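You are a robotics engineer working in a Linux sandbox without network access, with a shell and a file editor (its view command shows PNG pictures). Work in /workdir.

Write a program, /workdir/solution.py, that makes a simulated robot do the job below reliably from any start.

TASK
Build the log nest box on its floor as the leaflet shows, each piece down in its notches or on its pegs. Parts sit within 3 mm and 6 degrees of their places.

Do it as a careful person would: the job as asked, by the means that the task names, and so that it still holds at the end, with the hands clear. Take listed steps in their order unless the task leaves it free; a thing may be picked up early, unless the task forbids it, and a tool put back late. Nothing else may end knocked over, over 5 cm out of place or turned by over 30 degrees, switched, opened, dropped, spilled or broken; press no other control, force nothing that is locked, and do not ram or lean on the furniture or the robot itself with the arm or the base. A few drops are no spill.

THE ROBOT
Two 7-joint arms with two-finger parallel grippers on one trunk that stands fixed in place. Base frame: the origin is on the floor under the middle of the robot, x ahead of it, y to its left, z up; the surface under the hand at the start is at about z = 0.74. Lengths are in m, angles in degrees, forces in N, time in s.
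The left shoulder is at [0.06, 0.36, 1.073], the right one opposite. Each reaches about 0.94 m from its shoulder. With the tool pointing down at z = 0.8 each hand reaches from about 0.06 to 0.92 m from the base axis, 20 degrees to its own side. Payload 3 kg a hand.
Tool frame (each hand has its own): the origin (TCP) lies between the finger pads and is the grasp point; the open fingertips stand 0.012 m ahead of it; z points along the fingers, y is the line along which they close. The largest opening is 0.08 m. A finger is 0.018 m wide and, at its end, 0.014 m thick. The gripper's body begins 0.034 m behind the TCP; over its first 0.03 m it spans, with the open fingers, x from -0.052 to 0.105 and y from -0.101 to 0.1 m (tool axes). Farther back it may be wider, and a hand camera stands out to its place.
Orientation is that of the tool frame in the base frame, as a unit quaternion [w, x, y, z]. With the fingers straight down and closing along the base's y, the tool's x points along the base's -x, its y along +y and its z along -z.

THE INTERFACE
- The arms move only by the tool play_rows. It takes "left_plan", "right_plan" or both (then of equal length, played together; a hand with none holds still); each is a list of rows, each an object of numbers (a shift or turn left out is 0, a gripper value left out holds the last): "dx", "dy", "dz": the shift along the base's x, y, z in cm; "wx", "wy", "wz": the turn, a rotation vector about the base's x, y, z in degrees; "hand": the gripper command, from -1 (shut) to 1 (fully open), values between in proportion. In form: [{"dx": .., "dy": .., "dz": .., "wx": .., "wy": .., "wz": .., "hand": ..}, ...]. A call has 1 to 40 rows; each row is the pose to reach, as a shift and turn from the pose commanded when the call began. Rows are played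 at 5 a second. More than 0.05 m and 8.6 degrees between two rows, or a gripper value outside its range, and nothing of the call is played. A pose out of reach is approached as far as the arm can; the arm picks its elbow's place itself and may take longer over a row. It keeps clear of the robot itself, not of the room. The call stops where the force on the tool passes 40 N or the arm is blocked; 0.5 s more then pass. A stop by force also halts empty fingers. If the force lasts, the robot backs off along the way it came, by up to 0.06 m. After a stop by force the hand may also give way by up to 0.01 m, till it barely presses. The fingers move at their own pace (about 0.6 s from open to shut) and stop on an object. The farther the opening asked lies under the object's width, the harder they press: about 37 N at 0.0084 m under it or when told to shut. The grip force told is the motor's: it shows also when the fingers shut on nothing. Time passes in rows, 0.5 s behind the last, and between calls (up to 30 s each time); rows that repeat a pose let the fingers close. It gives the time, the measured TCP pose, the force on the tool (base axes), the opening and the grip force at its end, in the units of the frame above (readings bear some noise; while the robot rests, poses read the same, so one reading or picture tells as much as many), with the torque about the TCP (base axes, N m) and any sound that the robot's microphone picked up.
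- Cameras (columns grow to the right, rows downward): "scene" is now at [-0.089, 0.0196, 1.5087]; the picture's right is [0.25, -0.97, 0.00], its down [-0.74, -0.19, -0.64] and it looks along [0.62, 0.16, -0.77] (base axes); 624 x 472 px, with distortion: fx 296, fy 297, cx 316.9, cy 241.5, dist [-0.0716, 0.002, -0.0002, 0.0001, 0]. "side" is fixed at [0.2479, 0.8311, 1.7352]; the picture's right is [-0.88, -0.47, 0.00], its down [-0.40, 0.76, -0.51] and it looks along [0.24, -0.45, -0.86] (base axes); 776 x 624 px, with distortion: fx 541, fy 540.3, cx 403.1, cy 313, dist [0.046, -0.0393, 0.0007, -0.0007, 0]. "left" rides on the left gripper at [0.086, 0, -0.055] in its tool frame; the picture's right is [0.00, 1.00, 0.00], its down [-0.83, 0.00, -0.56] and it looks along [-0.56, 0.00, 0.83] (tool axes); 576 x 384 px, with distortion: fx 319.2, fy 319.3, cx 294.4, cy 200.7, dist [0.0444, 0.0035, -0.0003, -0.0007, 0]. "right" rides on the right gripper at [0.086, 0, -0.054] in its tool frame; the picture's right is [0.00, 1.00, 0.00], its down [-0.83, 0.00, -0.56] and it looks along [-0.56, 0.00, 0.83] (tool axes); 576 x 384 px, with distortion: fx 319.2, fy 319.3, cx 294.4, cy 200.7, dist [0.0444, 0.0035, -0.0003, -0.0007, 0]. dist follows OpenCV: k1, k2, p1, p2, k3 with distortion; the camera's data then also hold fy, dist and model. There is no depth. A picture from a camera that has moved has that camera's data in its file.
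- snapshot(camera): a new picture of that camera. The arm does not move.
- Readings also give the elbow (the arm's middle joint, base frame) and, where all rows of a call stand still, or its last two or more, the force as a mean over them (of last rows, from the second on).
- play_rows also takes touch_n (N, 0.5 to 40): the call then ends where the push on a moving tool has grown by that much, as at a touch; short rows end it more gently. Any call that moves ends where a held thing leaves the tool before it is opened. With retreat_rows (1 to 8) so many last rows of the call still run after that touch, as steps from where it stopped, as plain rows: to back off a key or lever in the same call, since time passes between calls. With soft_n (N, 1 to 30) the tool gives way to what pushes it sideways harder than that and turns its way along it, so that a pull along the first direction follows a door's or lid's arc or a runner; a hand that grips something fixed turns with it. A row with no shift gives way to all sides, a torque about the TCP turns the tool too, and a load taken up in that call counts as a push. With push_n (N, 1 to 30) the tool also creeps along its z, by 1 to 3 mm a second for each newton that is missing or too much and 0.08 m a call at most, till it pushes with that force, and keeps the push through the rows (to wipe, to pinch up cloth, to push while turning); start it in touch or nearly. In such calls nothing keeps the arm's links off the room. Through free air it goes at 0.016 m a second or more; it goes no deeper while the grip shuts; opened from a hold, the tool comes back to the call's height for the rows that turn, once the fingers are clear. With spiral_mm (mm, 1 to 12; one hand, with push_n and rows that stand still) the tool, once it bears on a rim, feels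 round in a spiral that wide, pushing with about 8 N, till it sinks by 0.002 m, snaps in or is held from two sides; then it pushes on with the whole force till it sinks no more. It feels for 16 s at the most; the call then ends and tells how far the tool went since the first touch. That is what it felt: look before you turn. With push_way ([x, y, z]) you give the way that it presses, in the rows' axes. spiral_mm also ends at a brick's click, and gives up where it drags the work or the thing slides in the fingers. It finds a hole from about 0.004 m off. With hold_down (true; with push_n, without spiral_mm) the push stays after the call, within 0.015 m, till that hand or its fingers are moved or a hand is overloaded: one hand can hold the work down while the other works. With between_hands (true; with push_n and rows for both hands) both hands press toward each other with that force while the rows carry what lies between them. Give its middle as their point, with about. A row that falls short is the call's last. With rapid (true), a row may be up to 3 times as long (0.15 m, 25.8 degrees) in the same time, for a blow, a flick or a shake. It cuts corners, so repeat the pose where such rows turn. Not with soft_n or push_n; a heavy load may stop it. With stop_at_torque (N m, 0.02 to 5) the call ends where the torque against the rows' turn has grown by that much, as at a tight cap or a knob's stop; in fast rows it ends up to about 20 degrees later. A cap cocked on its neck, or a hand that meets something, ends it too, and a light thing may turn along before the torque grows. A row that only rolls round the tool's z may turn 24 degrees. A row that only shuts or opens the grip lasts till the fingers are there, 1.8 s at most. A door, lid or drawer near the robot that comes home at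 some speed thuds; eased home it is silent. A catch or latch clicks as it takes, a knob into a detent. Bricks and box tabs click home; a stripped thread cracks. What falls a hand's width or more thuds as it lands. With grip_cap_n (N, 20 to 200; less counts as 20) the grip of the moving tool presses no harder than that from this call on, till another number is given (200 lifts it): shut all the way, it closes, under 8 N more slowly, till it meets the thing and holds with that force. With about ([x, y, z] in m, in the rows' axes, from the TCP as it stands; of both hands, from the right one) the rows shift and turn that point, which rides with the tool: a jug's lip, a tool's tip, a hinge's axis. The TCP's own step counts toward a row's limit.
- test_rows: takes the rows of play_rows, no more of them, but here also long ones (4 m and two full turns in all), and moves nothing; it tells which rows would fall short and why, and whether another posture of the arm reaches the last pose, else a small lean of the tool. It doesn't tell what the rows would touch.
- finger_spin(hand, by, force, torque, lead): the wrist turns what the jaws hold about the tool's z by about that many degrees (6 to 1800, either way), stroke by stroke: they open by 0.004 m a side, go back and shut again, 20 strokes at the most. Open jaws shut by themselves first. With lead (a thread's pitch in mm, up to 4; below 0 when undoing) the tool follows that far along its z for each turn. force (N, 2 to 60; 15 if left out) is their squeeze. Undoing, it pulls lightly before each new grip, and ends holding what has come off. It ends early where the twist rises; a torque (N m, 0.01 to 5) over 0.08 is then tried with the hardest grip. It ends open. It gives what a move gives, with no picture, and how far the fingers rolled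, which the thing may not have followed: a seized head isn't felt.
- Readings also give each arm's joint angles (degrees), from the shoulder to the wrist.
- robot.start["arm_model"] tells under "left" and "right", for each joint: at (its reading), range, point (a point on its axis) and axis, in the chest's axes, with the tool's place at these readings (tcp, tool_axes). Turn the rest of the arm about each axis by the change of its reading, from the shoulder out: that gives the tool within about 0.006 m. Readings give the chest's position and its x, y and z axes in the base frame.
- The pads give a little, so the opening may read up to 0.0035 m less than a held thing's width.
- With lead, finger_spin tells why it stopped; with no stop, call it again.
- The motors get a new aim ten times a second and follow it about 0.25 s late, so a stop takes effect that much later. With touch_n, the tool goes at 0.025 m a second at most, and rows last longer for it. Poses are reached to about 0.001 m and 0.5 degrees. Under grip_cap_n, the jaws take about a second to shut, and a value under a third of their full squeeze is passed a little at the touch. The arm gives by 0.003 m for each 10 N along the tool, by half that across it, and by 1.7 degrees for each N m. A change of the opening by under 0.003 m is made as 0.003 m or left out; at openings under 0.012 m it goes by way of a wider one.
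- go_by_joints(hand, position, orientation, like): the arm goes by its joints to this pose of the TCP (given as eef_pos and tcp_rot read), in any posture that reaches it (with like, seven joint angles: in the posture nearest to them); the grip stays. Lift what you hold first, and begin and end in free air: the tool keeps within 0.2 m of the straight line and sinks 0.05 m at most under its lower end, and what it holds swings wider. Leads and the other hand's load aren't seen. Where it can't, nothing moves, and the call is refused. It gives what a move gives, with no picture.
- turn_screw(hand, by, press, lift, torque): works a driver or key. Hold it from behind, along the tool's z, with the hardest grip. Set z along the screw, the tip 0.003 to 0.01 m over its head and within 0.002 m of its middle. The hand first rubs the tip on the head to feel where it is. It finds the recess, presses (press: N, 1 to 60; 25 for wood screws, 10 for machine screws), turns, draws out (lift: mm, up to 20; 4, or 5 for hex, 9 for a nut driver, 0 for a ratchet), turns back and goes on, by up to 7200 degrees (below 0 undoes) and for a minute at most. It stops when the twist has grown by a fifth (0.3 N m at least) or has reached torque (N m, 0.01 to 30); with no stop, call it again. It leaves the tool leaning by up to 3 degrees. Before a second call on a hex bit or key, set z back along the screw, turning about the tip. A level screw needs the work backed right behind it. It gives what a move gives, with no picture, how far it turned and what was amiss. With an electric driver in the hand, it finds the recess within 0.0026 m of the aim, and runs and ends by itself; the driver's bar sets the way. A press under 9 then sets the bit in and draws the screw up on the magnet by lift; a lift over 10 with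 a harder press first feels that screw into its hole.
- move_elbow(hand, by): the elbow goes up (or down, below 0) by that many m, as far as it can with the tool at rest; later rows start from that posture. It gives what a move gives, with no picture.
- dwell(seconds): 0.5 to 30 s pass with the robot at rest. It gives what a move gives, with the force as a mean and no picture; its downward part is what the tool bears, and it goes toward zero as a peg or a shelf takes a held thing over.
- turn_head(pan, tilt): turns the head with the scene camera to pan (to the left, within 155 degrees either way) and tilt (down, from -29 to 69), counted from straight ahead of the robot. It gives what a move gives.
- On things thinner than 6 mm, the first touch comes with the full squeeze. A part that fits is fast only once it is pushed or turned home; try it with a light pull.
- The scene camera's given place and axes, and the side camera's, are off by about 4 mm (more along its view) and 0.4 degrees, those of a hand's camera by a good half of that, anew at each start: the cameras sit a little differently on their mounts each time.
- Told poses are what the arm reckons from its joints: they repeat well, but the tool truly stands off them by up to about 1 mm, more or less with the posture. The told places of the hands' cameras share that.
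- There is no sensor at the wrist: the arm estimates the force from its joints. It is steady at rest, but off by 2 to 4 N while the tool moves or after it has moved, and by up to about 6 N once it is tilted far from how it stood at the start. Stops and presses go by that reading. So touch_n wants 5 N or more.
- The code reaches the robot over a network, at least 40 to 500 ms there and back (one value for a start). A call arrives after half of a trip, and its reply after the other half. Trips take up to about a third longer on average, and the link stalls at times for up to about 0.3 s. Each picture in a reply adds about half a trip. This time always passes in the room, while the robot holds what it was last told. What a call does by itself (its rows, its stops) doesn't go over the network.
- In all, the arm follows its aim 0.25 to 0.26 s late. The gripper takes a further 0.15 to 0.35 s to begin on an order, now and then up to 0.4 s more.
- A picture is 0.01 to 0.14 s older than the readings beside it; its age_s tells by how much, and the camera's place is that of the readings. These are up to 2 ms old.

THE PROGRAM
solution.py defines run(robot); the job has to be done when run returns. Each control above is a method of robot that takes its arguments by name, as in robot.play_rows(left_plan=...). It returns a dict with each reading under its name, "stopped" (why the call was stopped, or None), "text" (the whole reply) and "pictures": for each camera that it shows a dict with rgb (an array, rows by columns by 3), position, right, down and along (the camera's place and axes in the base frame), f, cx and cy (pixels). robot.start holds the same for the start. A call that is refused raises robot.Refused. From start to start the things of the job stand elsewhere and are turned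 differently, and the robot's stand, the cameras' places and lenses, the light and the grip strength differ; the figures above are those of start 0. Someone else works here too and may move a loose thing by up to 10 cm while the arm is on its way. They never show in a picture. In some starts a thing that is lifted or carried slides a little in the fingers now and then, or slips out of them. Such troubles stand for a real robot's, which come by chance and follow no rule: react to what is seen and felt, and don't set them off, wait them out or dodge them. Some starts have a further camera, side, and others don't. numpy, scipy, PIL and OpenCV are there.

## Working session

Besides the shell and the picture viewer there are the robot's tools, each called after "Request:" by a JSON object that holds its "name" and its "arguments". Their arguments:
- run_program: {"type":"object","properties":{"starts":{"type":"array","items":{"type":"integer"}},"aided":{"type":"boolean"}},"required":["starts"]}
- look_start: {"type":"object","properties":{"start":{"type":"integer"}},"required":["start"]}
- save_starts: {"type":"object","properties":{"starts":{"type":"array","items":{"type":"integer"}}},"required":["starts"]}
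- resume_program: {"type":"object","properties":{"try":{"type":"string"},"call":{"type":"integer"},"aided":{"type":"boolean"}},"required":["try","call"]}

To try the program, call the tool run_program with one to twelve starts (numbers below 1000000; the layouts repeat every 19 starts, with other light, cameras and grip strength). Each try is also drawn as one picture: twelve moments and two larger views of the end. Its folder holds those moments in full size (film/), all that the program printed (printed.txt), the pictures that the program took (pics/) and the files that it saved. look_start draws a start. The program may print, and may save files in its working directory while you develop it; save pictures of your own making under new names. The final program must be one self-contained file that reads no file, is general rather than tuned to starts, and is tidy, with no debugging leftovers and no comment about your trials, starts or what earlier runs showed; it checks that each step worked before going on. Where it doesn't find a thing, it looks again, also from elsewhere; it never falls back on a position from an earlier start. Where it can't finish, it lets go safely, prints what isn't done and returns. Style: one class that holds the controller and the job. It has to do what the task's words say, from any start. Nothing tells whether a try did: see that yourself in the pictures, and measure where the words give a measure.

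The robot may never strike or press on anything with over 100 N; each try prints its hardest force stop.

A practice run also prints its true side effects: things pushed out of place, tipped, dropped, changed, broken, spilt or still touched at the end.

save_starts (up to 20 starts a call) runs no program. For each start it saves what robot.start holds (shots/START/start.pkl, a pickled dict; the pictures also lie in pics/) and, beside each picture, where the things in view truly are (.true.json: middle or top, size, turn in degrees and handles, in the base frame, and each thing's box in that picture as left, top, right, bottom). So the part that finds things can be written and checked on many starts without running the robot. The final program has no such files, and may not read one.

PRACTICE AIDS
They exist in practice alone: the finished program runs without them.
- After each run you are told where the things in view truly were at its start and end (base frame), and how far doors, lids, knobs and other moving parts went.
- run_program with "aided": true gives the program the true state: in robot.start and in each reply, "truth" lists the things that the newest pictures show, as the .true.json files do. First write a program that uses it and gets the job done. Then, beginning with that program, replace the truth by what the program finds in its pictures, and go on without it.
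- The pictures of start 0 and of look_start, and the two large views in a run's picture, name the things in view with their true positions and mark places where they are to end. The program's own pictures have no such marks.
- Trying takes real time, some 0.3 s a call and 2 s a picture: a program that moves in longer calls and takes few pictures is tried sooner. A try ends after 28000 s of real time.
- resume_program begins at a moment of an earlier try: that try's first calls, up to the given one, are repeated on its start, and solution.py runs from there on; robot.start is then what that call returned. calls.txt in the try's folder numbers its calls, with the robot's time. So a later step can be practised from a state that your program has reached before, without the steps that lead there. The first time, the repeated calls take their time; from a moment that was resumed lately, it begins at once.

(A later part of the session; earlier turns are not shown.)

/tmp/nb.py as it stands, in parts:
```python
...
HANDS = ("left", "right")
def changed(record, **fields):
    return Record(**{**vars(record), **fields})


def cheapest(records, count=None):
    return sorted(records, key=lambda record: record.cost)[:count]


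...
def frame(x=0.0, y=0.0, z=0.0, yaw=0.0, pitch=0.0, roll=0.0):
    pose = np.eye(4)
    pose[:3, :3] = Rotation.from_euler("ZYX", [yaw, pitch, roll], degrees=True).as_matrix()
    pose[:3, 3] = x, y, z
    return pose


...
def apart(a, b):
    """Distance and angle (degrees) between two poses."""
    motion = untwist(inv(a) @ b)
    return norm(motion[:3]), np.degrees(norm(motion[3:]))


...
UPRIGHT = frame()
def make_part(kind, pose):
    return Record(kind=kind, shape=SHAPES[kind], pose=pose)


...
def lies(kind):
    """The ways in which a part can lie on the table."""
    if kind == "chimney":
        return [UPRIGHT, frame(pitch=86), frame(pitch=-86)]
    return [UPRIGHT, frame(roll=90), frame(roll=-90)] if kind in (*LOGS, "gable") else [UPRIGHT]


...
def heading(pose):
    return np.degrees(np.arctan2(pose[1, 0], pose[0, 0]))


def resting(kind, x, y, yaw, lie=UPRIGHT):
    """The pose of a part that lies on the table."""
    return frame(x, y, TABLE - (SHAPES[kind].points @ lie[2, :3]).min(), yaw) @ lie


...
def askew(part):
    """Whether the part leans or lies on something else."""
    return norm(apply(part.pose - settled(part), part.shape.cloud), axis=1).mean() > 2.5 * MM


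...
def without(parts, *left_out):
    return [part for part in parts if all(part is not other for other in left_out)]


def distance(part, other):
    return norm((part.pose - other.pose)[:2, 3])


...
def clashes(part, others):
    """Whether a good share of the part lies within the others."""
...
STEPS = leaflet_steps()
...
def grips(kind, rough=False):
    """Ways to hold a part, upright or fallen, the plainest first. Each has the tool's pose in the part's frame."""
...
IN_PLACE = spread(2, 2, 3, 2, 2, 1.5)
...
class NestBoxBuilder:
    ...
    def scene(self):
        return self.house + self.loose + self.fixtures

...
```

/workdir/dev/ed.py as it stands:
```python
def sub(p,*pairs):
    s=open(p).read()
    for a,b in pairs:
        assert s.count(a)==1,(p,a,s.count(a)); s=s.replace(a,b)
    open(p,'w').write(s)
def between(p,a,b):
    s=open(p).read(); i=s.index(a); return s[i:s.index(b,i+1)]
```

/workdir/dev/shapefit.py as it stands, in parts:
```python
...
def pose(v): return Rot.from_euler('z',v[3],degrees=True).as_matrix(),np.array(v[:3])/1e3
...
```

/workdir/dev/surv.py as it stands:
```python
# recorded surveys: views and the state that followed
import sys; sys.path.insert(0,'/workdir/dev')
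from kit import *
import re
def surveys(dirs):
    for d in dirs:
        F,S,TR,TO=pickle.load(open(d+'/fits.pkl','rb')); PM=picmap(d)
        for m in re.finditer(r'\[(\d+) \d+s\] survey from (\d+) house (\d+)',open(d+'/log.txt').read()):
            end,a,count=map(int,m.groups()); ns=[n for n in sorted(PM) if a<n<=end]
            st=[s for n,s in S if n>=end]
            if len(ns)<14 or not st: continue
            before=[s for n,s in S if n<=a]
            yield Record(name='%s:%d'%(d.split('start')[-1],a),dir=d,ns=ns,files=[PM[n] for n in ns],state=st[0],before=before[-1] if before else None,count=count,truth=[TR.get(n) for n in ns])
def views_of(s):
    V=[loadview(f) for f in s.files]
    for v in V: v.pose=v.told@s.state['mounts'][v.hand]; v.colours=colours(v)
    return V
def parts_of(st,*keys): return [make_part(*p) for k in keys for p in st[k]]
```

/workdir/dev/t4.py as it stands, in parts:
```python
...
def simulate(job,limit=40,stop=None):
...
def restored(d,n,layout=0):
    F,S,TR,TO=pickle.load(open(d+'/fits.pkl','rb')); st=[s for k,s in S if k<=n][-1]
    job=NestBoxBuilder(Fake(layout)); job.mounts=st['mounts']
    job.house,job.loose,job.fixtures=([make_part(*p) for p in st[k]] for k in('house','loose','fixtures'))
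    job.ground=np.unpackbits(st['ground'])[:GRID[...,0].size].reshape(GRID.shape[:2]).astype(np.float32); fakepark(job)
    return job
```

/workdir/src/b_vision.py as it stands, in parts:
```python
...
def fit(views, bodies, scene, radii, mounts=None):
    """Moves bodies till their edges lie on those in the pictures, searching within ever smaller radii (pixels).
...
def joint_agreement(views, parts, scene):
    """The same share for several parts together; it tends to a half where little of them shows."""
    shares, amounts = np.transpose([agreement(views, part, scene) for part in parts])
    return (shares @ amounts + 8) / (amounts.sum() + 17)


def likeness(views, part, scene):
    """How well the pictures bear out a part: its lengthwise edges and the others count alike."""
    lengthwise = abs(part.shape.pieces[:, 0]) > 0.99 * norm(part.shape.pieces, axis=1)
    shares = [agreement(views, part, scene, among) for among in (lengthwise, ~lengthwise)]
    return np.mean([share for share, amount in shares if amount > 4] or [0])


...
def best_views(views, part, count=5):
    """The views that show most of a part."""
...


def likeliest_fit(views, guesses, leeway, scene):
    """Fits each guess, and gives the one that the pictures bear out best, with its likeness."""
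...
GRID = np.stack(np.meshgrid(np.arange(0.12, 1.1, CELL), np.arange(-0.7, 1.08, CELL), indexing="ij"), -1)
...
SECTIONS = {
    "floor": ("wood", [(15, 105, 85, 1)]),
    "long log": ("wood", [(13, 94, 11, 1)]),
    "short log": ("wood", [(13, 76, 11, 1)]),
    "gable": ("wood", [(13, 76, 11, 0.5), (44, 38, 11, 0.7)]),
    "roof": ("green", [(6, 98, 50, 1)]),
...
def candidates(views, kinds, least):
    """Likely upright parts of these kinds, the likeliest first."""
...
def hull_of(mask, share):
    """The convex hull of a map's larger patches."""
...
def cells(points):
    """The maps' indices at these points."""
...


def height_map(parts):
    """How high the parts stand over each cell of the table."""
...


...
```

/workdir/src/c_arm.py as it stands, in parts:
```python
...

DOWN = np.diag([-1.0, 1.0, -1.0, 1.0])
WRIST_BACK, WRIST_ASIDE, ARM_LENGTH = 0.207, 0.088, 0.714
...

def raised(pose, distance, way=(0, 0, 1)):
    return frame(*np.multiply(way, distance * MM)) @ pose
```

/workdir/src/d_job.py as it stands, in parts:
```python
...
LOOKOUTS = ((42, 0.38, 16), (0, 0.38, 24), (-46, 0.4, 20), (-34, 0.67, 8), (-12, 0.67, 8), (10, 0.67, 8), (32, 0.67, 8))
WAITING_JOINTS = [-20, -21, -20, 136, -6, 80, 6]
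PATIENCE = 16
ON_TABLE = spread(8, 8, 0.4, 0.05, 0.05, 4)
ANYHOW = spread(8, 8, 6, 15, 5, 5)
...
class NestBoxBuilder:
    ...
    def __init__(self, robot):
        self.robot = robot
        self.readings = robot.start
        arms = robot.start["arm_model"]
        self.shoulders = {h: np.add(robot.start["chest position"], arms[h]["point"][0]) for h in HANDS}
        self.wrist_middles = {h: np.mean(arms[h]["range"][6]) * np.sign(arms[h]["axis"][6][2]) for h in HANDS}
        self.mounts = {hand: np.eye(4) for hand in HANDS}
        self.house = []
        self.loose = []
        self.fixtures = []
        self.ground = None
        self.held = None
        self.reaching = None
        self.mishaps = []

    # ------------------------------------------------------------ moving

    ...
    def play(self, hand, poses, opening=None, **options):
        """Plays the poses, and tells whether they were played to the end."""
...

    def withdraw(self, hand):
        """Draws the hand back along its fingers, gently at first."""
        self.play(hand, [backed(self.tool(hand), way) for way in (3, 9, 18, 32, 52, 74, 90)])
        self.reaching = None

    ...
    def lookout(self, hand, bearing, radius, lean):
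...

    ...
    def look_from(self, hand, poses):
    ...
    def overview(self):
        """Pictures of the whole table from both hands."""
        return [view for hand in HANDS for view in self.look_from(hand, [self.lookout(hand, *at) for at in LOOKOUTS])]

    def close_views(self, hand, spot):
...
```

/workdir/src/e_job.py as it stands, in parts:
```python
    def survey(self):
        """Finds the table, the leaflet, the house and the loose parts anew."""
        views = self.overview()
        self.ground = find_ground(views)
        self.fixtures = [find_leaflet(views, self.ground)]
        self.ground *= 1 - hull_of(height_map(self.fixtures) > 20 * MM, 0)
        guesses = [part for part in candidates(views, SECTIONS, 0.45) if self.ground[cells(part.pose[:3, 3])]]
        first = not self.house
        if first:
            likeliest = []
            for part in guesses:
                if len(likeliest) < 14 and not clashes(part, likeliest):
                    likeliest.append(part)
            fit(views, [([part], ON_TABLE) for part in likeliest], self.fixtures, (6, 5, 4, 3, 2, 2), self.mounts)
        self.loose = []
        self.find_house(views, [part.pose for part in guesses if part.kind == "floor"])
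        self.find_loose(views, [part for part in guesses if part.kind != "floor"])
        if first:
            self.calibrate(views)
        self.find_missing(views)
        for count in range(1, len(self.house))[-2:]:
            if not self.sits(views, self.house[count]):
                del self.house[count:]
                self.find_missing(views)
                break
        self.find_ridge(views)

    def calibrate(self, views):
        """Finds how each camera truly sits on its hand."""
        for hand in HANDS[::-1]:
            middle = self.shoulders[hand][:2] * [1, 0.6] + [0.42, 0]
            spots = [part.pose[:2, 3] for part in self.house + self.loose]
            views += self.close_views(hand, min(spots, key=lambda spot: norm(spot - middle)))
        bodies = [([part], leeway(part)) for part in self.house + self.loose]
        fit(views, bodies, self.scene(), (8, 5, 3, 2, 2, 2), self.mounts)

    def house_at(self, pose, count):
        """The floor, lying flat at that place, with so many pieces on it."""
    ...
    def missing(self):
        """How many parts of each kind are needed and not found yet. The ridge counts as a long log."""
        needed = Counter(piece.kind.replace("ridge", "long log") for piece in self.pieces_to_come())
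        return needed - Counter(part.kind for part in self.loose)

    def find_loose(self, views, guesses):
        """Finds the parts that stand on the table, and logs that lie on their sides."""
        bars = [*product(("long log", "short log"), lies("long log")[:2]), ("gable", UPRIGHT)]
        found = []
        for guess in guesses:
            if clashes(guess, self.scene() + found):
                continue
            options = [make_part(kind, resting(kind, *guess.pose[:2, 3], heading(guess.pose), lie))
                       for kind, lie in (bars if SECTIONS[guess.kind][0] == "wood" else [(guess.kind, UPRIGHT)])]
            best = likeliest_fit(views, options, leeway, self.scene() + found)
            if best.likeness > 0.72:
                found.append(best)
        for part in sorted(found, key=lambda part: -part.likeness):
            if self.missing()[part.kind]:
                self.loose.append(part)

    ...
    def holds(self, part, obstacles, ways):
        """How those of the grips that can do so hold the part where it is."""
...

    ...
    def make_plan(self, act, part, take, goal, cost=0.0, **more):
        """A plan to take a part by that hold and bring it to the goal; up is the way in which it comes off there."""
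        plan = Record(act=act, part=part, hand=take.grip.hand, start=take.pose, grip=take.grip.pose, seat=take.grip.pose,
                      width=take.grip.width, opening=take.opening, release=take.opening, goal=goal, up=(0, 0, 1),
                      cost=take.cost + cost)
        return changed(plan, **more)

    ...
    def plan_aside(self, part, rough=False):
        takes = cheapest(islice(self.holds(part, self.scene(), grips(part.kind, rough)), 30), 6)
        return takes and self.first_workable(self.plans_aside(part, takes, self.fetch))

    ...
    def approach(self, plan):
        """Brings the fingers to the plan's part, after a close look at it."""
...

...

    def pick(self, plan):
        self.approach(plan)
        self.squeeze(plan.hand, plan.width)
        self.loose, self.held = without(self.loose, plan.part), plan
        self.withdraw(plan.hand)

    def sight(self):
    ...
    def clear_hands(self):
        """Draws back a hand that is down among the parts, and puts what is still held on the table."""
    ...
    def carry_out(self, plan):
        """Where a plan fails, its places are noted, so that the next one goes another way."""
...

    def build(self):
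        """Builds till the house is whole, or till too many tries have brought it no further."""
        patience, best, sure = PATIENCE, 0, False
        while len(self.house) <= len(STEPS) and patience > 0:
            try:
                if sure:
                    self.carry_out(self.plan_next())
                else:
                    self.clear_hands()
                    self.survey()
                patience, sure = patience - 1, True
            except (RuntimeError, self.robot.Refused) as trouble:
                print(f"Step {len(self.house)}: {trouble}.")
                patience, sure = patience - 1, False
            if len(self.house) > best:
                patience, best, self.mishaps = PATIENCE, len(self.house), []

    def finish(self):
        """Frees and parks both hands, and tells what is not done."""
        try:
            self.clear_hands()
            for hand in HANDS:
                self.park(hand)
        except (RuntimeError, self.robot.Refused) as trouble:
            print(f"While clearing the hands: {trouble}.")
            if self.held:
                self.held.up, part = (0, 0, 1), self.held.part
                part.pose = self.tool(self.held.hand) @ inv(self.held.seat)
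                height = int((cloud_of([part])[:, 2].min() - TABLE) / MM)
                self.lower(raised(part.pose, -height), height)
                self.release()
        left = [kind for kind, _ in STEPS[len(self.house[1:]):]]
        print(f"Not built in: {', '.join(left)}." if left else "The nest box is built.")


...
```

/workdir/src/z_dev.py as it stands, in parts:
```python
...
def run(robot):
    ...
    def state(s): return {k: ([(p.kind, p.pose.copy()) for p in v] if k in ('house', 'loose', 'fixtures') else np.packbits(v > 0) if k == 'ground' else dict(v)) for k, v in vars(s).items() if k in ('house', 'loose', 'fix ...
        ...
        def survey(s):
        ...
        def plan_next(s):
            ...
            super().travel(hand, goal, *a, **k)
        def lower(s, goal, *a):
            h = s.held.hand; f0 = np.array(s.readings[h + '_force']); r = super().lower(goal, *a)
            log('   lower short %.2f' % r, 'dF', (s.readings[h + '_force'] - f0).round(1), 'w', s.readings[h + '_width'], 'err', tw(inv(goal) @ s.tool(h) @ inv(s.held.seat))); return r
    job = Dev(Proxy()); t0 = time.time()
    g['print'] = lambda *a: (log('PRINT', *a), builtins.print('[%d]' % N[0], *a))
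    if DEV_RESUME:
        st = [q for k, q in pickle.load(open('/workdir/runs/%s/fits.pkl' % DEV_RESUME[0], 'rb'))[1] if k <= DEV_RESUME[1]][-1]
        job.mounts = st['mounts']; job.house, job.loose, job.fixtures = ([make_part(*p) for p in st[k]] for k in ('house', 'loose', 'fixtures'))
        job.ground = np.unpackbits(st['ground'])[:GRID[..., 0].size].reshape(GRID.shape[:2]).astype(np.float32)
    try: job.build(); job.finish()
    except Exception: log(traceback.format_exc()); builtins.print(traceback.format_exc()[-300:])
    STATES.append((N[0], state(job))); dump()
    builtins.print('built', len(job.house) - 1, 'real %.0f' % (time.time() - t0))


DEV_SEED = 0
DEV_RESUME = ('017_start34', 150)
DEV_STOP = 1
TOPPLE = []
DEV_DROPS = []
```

```bash
cd /workdir; cat > /tmp/e5.py <<'EOF'
import sys; sys.path.insert(0,'dev')
from ed import *
sub('src/e_job.py',
('''        takes = cheapest(islice(self.holds(part, self.scene(), grips(part.kind, rough)), 30), 6)
''','''        """A plan to bring a part to the open table. One that lies askew may be wedged, so it is drawn straight up."""
        takes = self.holds(part, self.scene(), grips(part.kind, rough))
        if askew(part):
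            takes = cheapest(changed(take, cost=take.cost + 150 * (1 + (take.pose @ take.grip.pose)[2, 2])) for take in takes)
        takes = cheapest(islice(takes, 30), 6)
'''))
EOF
python /tmp/e5.py; cat > dev/t17.py <<'EOF'
# margins of likeness in surveys
from surv import *
import itertools
for d in sys.argv[1:]:
  SS=list(surveys([d])); SS=[SS[0]]+[s for s in SS[1:] if s.count>0][:1]+[s for s in SS[1:] if s.count>0][-1:]
  for s in {s.name:s for s in SS}.values():
    V=views_of(s)[:14]; house,loose,fix=(parts_of(s.state,k) for k in('house','loose','fixtures')); scene=house+loose+fix
    ground=np.unpackbits(s.state['ground'])[:GRID[...,0].size].reshape(GRID.shape[:2]).astype(np.float32); ground*=1-hull_of(height_map(fix)>.02,0)
    guesses=[p for p in candidates(V,SECTIONS,.45) if ground[cells(p.pose[:3,3])] and p.kind!='floor']
    bars=[*product(("long log","short log"),lies("long log")[:2]),("gable",UPRIGHT)]; found=[]; true=[]; false=[]
    for g in guesses:
        if clashes(g,house+fix+found): continue
        opts=[make_part(k,resting(k,*g.pose[:2,3],heading(g.pose),l)) for k,l in (bars if SECTIONS[g.kind][0]=='wood' else [(g.kind,UPRIGHT)])]
        b=likeliest_fit(V,opts,leeway,house+fix+found)
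        if not b.likeness: continue
        if any(q.kind.replace('ridge','long log')==b.kind and distance(q,b)<.004 for q in loose): true.append((b.likeness,b.kind)); found.append(b)
        else: false.append((round(b.likeness,2),b.kind))
    def sit(piece,sc):
        seen,near=changed(piece),best_views(V,piece); fit(near,[([seen],IN_PLACE)],sc,(5,4,3,2)); o,a=apart(seen.pose,piece.pose); return '%s %.2f(%.1f)'%(piece.kind[:5],likeness(near,seen,sc),o*1e3)
    n=len(house); nxt=make_part(STEPS[n-1][0],house[0].pose@STEPS[n-1][1])
    print(s.name,'n',n-1,'%d/%d'%(len(true),len(loose)),'med %.2f'%np.median([t[0] for t in true]),'min',[(round(float(a),2),k[:5]) for a,k in sorted(true)[:2]],'false',[(float(a),k[:5]) for a,k in sorted(false)[-2:]],'| sit',[sit(p,without(scene,p)) for p in house[1:][-2:]],'next',sit(nxt,scene),'| house %.2f'%joint_agreement(best_views(V,house[0]),house,house+fix),flush=True)
EOF
(python dev/t17.py runs/016_start34 runs/016_start35 runs/016_start31 runs/014_start26 runs/014_start30 > /tmp/m1.txt 2>&1 &) ; timeout 560 python dev/t17.py runs/014_start32 runs/014_start33 runs/015_start2? runs/015_start37 runs/015_start51 > /tmp/m2.txt 2>&1; cat /tmp/m1.txt /tmp/m2.txt
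```

```text
34:0 n 0 20/20 med 0.82 min [(0.71, 'long '), (0.74, 'long ')] false [] | sit [] next long  0.24(3.4) | house 0.76
35:0 n 0 20/20 med 0.85 min [(0.81, 'chimn'), (0.83, 'long ')] false [(0.28, 'short'), (0.38, 'gable')] | sit [] next long  0.31(5.3) | house 0.83
35:102 n 4 16/16 med 0.85 min [(0.79, 'long '), (0.81, 'long ')] false [] | sit ['short 0.79(0.4)', 'short 0.84(0.5)'] next long  0.43(5.4) | house 0.81
35:497 n 8 12/12 med 0.86 min [(0.64, 'long '), (0.82, 'roof')] false [] | sit ['short 0.82(0.5)', 'short 0.84(0.3)'] next long  0.32(3.7) | house 0.79
31:0 n 0 20/20 med 0.89 min [(0.84, 'short'), (0.84, 'short')] false [] | sit [] next long  0.33(3.9) | house 0.82
31:93 n 3 16/17 med 0.90 min [(0.83, 'short'), (0.85, 'roof')] false [(0.35, 'chimn'), (0.43, 'gable')] | sit ['long  0.81(0.2)', 'short 0.85(0.4)'] next short 0.54(7.4) | house 0.83
31:595 n 11 8/8 med 0.90 min [(0.84, 'roof'), (0.86, 'long ')] false [(0.44, 'chimn'), (0.49, 'chimn')] | sit ['long  0.81(0.5)', 'short 0.86(0.6)'] next short 0.45(2.0) | house 0.80
26:0 n 0 20/20 med 0.90 min [(0.84, 'chimn'), (0.86, 'roof')] false [(0.29, 'gable'), (0.3, 'short')] | sit [] next long  0.28(0.3) | house 0.87
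26:118 n 5 15/15 med 0.90 min [(0.86, 'roof'), (0.87, 'chimn')] false [(0.28, 'short'), (0.34, 'long ')] | sit ['short 0.84(0.7)', 'long  0.84(0.9)'] next long  0.60(10.3) | house 0.83
26:329 n 16 4/4 med 0.89 min [(0.86, 'chimn'), (0.88, 'roof')] false [(0.23, 'short')] | sit ['gable 0.70(0.8)', 'gable 0.74(0.8)'] next ridge 0.29(4.4) | house 0.73
30:0 n 0 20/20 med 0.84 min [(0.78, 'short'), (0.8, 'short')] false [(0.2, 'gable')] | sit [] next long  0.28(6.2) | house 0.77
32:0 n 0 20/20 med 0.84 min [(0.75, 'long '), (0.77, 'long ')] false [(0.32, 'long '), (0.38, 'gable')] | sit [] next long  0.29(3.3) | house 0.79
32:358 n 17 3/3 med 0.83 min [(0.74, 'chimn'), (0.83, 'roof')] false [(0.05, 'gable'), (0.3, 'short')] | sit ['gable 0.76(0.3)', 'ridge 0.86(0.9)'] next roof 0.24(3.5) | house 0.70
32:599 n 17 3/3 med 0.82 min [(0.75, 'chimn'), (0.82, 'roof')] false [(0.3, 'long ')] | sit ['gable 0.76(0.7)', 'ridge 0.82(1.1)'] next roof 0.25(2.8) | house 0.69
33:0 n 0 20/20 med 0.89 min [(0.84, 'roof'), (0.87, 'long ')] false [(0.44, 'chimn')] | sit [] next long  0.35(8.6) | house 0.87
28:0 n 0 20/20 med 0.86 min [(0.81, 'long '), (0.82, 'long ')] false [(0.39, 'gable')] | sit [] next long  0.38(7.7) | house 0.82
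28:107 n 4 16/16 med 0.87 min [(0.81, 'long '), (0.83, 'long ')] false [] | sit ['short 0.82(0.4)', 'short 0.77(0.3)'] next long  0.58(7.2) | house 0.81
28:454 n 7 13/13 med 0.88 min [(0.81, 'long '), (0.83, 'long ')] false [] | sit ['long  0.80(0.8)', 'short 0.83(0.2)'] next short 0.49(4.1) | house 0.79
29:0 n 0 20/20 med 0.86 min [(0.8, 'short'), (0.81, 'long ')] false [(0.33, 'gable')] | sit [] next long  0.27(2.2) | house 0.82
29:135 n 6 14/14 med 0.86 min [(0.81, 'long '), (0.83, 'short')] false [] | sit ['long  0.80(0.3)', 'long  0.79(0.5)'] next short 0.53(8.1) | house 0.76
29:475 n 17 3/3 med 0.88 min [(0.85, 'roof'), (0.88, 'roof')] false [] | sit ['gable 0.79(0.5)', 'ridge 0.77(1.3)'] next roof 0.30(2.3) | house 0.72
37:0 n 0 20/20 med 0.90 min [(0.85, 'roof'), (0.86, 'short')] false [] | sit [] next long  0.31(4.3) | house 0.86
37:63 n 1 19/19 med 0.90 min [(0.83, 'roof'), (0.86, 'short')] false [(0.27, 'gable')] | sit ['long  0.82(0.5)'] next long  0.34(2.2) | house 0.82
numpy/_core/fromnumeric.py:3860: RuntimeWarning: Mean of empty slice.
  return _methods._mean(a, axis=axis, dtype=dtype,
numpy/_core/_methods.py:144: RuntimeWarning: invalid value encountered in scalar divide
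  ret = ret.dtype.type(ret / rcount)
37:527 n 19 0/1 med nan min [] false [(0.37, 'chimn'), (0.44, 'chimn')] | sit ['roof 0.93(1.4)', 'roof 0.84(1.5)'] next chimn 0.33(2.9) | house 0.61
51:0 n 0 20/20 med 0.90 min [(0.83, 'long '), (0.84, 'roof')] false [(0.44, 'gable'), (0.47, 'gable')] | sit [] next long  0.39(6.3) | house 0.83
51:91 n 3 17/17 med 0.90 min [(0.81, 'long '), (0.83, 'roof')] false [(0.4, 'gable')] | sit ['long  0.79(0.6)', 'short 0.81(0.5)'] next short 0.54(3.3) | house 0.84
51:519 n 19 0/1 med nan min [] false [(0.4, 'chimn'), (0.4, 'chimn')] | sit ['roof 0.85(1.2)', 'roof 0.89(1.5)'] next chimn 0.29(1.4) | house 0.68
```

```bash
cd /workdir; cat > /tmp/e6.py <<'EOF'
import sys; sys.path.insert(0,'dev')
from ed import *
sub('src/d_job.py',
('''        """Pictures of the whole table from both hands."""
        return [view for hand in HANDS for view in self.look_from(hand, [self.lookout(hand, *at) for at in LOOKOUTS])]
''','''        """Pictures of the whole table from both hands; after repeated setbacks they are taken from elsewhere."""
        sway = 6 * (max(self.setbacks - 1, 0) % 3)
        places = [(bearing - sway, radius, lean) for bearing, radius, lean in LOOKOUTS]
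        return [view for hand in HANDS for view in self.look_from(hand, [self.lookout(hand, *at) for at in places])]
'''),
("        self.mishaps = []\n","        self.mishaps = []\n        self.setbacks = 0\n"),
("PATIENCE = 16\n","MOST_SETBACKS, MOST_MOVES = 7, 20\n"))
sub('src/e_job.py',
(between('src/e_job.py','    def build(self)','    def finish('),
'''    def build_next(self):
        """Gets one more piece to sit, and tells whether that succeeded. After a setback it takes stock anew."""
        count, sure = len(self.house), bool(self.house)
        self.mishaps, self.setbacks = [], 0
        for _ in range(MOST_MOVES):
            try:
                if sure:
                    self.carry_out(self.plan_next())
                else:
                    self.clear_hands()
                    self.survey()
                sure = True
            except (RuntimeError, self.robot.Refused) as trouble:
                print(f"Step {len(self.house)}: {trouble}.")
                self.setbacks, sure = self.setbacks + 1, False
            if len(self.house) > count or self.setbacks > MOST_SETBACKS:
                break
        return len(self.house) > count

    def build(self):
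        while len(self.house) <= len(STEPS) and self.build_next():
            pass

'''))
sub('src/z_dev.py',("    try: job.build(); job.finish()\n","    try:\n        if DEV_RESUME: job.survey()\n        job.build(); job.finish()\n"))
EOF
python /tmp/e6.py; cat > dev/t18.py <<'EOF'
from t4 import *
job=restored('runs/016_start28',345,9)
p=make_part('long log',frame(.516,.147,.822,39,-34,-16)); job.loose.append(p)
print(len(job.house),Counter(q.kind for q in job.loose))
plan=job.plan_next(); T=plan.start@plan.grip; print(plan.act.__name__,T.round(2),plan.cost)
print(simulate(job,4))
EOF
python dev/t18.py
```

```text
13 Counter({'gable': 2, 'roof': 2, 'long log': 2, 'chimney': 1, 'ridge': 1})
fetch [[ 0.82  0.49  0.31  0.54]
 [ 0.53 -0.84 -0.08  0.17]
 [ 0.22  0.23 -0.95  0.85]
 [ 0.    0.    0.    1.  ]] 15.622015603687023
['FETCH(0.53,0.36) l long  c15.6 o38 r0p-22', 'l long  c6.4 o38', 'l long  c10.6 o38 r0p-12', 'r gable c6.1 o38']
```

```bash
cd /workdir; cat > /tmp/e7.py <<'EOF'
import sys; sys.path.insert(0,'dev')
from ed import *
sub('src/e_job.py',
(between('src/e_job.py','        """A plan to bring a part to the open table. One','        return takes and self.first'),
'''        takes = cheapest(islice(self.holds(part, self.scene(), grips(part.kind, rough)), 30), 6)
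'''),
('''    def pick(self, plan):
        self.approach(plan)''','''    def pick(self, plan):
        """Takes the plan's part up. One that lies askew may be wedged, so it is drawn straight up."""
        self.approach(plan)'''),
('''        self.loose, self.held = without(self.loose, plan.part), plan
        self.withdraw(plan.hand)
''','''        self.loose, self.held = without(self.loose, plan.part), plan
        self.withdraw(plan.hand, UP if askew(plan.part) else None)
'''),
('goal=goal, up=(0, 0, 1),','goal=goal, up=UP,'),
('self.held.up, part = (0, 0, 1), self.held.part','self.held.up, part = UP, self.held.part'),
(between('src/e_job.py','                sure = True\n','    def build(self)'),
'''                if len(self.house) > count:
                    return True
                sure = True
            except (RuntimeError, self.robot.Refused) as trouble:
                print(f"Step {len(self.house)}: {trouble}.")
                self.setbacks, sure = self.setbacks + 1, False
                if self.setbacks > MOST_SETBACKS:
                    break
        return False

'''),
('''        first = not self.house
        if first:
''','''        if not self.calibrated:
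'''),
('''        if first:
            self.calibrate(views)''','''        if not self.calibrated:
            self.calibrate(views)'''),
('''        fit(views, bodies, self.scene(), (8, 5, 3, 2, 2, 2), self.mounts)
''','''        fit(views, bodies, self.scene(), (8, 5, 3, 2, 2, 2), self.mounts)
        self.calibrated = True
'''))
sub('src/d_job.py',
(between('src/d_job.py','    def withdraw(','        self.reaching = None\n\n    def set_f'),
'''    def withdraw(self, hand, way=None):
        """Draws the hand back that way, or else along its fingers, gently at first."""
        tool = self.tool(hand)
        self.play(hand, [raised(tool, far, -tool[:3, 2] if way is None else way) for far in (3, 9, 18, 32, 52, 74, 90)])
'''),
("        self.house = []\n","        self.calibrated = False\n        self.house = []\n"))
sub('src/c_arm.py',("way=(0, 0, 1)","way=UP"),("DOWN = np.diag","UP = (0, 0, 1)\nDOWN = np.diag"))
sub('src/z_dev.py',("        job.mounts = st['mounts'];","        job.calibrated = True; job.mounts = st['mounts'];"),
("DEV_RESUME = ('017_start34', 150)","DEV_RESUME = ('016_start28', 306)"),("DEV_STOP = 1\n","DEV_STOP = 14\n"))
EOF
python /tmp/e7.py; python dev/t18.py | tail -2; cat src/?_*.py > solution.py; sed -n 303,308p runs/016_start28/calls.txt
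```

```text
 [ 0.    0.    0.    1.  ]] 6.296838646327046
['FETCH(0.53,0.36) l long  c6.3 o38', 'l long  c6.2 o38', 'l long  c10.6 o38 r0p-12', 'r gable c6.1 o38']
303 781.8 s play_rows
304 783.8 s play_rows
305 785.7 s play_rows
306 787.6 s play_rows
307 792.2 s play_rows
308 792.6 s snapshot
```

Request:
{"name": "resume_program", "arguments": {"try": "016_start28", "call": 306, "aided": true}}

```text
start 28: the program ran to its end; ended at 1064 s after 111 calls; force stops 0; side effects: none; picture: runs/019_start28/film.png
truly, at the start (base frame, m): nest box floor middle [0.5, 0.134, 0.755], turned -169.0 degrees; long notched log middle [0.373, 0.391, 0.751], turned -84.0 degrees; long notched log middle [0.438, 0.349, 0.751], turned -95.0 degrees; short notched log middle [0.359, -0.166, 0.751], turned 101.0 degrees; short notched log middle [0.495, -0.216, 0.751], turned 175.0 degrees; long notched log middle [0.513, 0.394, 0.751], turned -102.0 degrees; long notched log middle [0.788, 0.367, 0.751], turned -86.0 degrees; short notched log middle [0.456, -0.058, 0.751], turned -62.0 degrees; short notched log middle [0.544, -0.062, 0.751], turned -88.0 degrees; long notched log middle [0.587, 0.382, 0.751], turned -94.0 degrees; long notched log middle [0.639, 0.389, 0.751], turned -91.0 degrees; short notched log middle [0.585, -0.065, 0.751], turned -90.0 degrees; short notched log middle [0.644, -0.066, 0.751], turned -101.0 degrees; long notched log middle [0.68, 0.371, 0.751], turned -89.0 degrees; long notched log middle [0.732, 0.402, 0.751], turned -93.0 degrees; holed gable middle [0.54, -0.269, 0.771], turned -92.0 degrees
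truly, at the end (base frame, m): nest box floor middle [0.5, 0.134, 0.755], turned -169.0 degrees; long notched log middle [0.508, 0.087, 0.816], turned 11.0 degrees; long notched log middle [0.509, 0.087, 0.771], turned 11.0 degrees; short notched log middle [0.564, 0.146, 0.782], turned 101.0 degrees; short notched log middle [0.435, 0.121, 0.827], turned -79.0 degrees; long notched log middle [0.491, 0.181, 0.771], turned -169.0 degrees; long notched log middle [0.491, 0.181, 0.838], turned 11.0 degrees; short notched log middle [0.435, 0.121, 0.782], turned -79.0 degrees; short notched log middle [0.564, 0.147, 0.804], turned -79.0 degrees; long notched log middle [0.508, 0.087, 0.793], turned -169.0 degrees; long notched log middle [0.508, 0.087, 0.838], turned 11.0 degrees; short notched log middle [0.564, 0.147, 0.827], turned -79.0 degrees; short notched log middle [0.434, 0.121, 0.804], turned -79.0 degrees; long notched log middle [0.49, 0.181, 0.816], turned -169.0 degrees; long notched log middle [0.49, 0.181, 0.793], turned -169.0 degrees; holed gable middle [0.54, -0.269, 0.771], turned -92.0 degrees
[63] Step 14: the long log left the fingers.
~~~~^^
  File "solution.py", line 1452, in build_next
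    self.carry_out(self.plan_next())
                   ~~~~~~~~~~~~~~^^
  File "solution.py", line 1556, in plan_next
    if len(s.house) > DEV_STOP: raise KeyError('stop')
                                ^^^^^^^^^^^^^^^^^^^^^^
KeyError: 'stop'

built 14 real 1017
```

```bash
cd /workdir; grep -v "mounts" runs/019_start28/log.txt | grep -v "^ \|search" | cut -c1-200 | head -50
```

```text
[29 838s] survey from 0 house 12 {'chimney': 1, 'gable': 2, 'roof': 2, 'ridge': 1, 'long log': 2} [0.81 0.86 0.86 0.87] 60s
[29 838s]    fallen long log [516.2 147.4 821.8  -1.7 -37.3  33.4] askew 0.88
[31 872s] == step 13 fetch left long log [0.516 0.147] -> [0.528 0.356] cost 6.1 open 38 grip [-40.    0.    4.5   0.    0.    0. ] 2s
[33 879s]    fit long log [-0.4 -0.5  0.7 -0.1  0.1 -0.1] like 0.83 agr 0.84 amt 274 rolled 0.63
[40 902s]    lower short 0.87 dF [ 1.6 -1.5  4.7] w 0.0211 err [ 0.3  0.5  0.9  0.1 -0.   0.3]
[43 906s]    fit long log [ 0.6  1.1  0.1  0.   0.  -0.1] like 0.87 agr 0.89 amt 271 rolled 0.70
[44 906s] == step 13 build_in left long log [0.529 0.357] -> [0.507 0.087] cost 6.2 open 38 grip [-18.    0.    4.5   0.    0.    0. ] 1s
[46 910s]    fit long log [ 0.2 -0.1  0.1 -0.   0.  -0.1] like 0.82 agr 0.84 amt 285 rolled 0.63
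[51 923s]    fit floor [-0.5  0.7  0.9 -0.  -0.  -0.1] like 0.41 agr 0.56 amt 802 
[53 926s]    fit floor [0.2 0.3 0.8 0.  0.  0.1] like 0.58 agr 0.52 amt 716 
[54 931s]    lower short 1.25 dF [1.4 1.  2.8] w 0.0211 err [-0.2 -0.8  1.2 -0.1  0.1 -0.1]
[57 935s]    fit floor [-0.2 -0.3 -0.1 -0.   0.   0.1] like 0.66 agr 0.64 amt 927 
[57 935s]    fit long log [-0.8 -0.5  2.3  0.1  0.7  0.1] like 0.73 agr 0.76 amt 276 rolled 0.60
[58 935s] == step 14 build_in left long log [0.787 0.367] -> [0.488 0.181] cost 10.8 open 38 grip [-30.3   0.    6.1   0.  -12.    0. ] 0s
[60 941s]    fit long log [-0.5  0.1  0.2  0.   0.   0. ] like 0.88 agr 0.89 amt 259 rolled 0.67
[63 951s] STOP left stopped in row 8 (left hand): the held thing left the tool; the commanded pose is now the measured one [0.7825, 0.4169, 0.8452] [-1.8, 1.7, 0.8] 0.0 {}
[63 951s] PRINT Step 14: the long log left the fingers.
[81 987s] UNWIND left [-20.1, -21.0, -19.8, 135.7, -6.1, 80.3, 6.1]
[95 1010s] survey from 65 house 13 {'chimney': 1, 'gable': 2, 'roof': 2, 'ridge': 1, 'long log': 1} [0.83 0.85 0.86 0.86] 17s
[97 1031s] UNWIND right [-20.5, -20.9, -19.7, 135.7, -5.9, 80.2, 5.7]
[98 1031s] == step 14 build_in left long log [0.774 0.397] -> [0.488 0.18 ] cost 9.6 open 38 grip [-18.3   0.    6.1   0.  -12.    0. ] 1s
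[100 1037s]    fit long log [-0.9  0.5 -0.1  0.   0.   0.1] like 0.87 agr 0.88 amt 257 rolled 0.63
[105 1051s]    fit floor [-0.3  1.4  1.1  0.   0.1  0.1] like 0.75 agr 0.68 amt 594 
[107 1054s]    fit floor [ 0.3  0.2  0.6  0.   0.  -0.1] like 0.68 agr 0.65 amt 522 
[108 1058s]    lower short 1.48 dF [-0.2  0.6  3.8] w 0.0211 err [ 0.3 -0.3  1.4 -0.2  0.3 -0.1]
[111 1063s]    fit floor [ 0.1 -0.7  0.5  0.   0.1 -0.1] like 0.88 agr 0.74 amt 883 
[111 1063s]    fit long log [-0.3 -0.7  3.  -0.1  0.8  0. ] like 0.80 agr 0.82 amt 258 rolled 0.67
[111 1063s] Traceback (most recent call last):
KeyError: 'stop'
```

```bash
cd /workdir; sed -i "s/^DEV_RESUME = .*/DEV_RESUME = None/; s/^DEV_STOP = .*/DEV_STOP = 99/" src/z_dev.py; cat src/?_*.py > solution.py; tail -6 solution.py; python -c "import ast;ast.parse(open('solution.py').read())"
```

```text
DEV_SEED = 0
DEV_RESUME = None
DEV_STOP = 99
TOPPLE = []
DEV_DROPS = []
```

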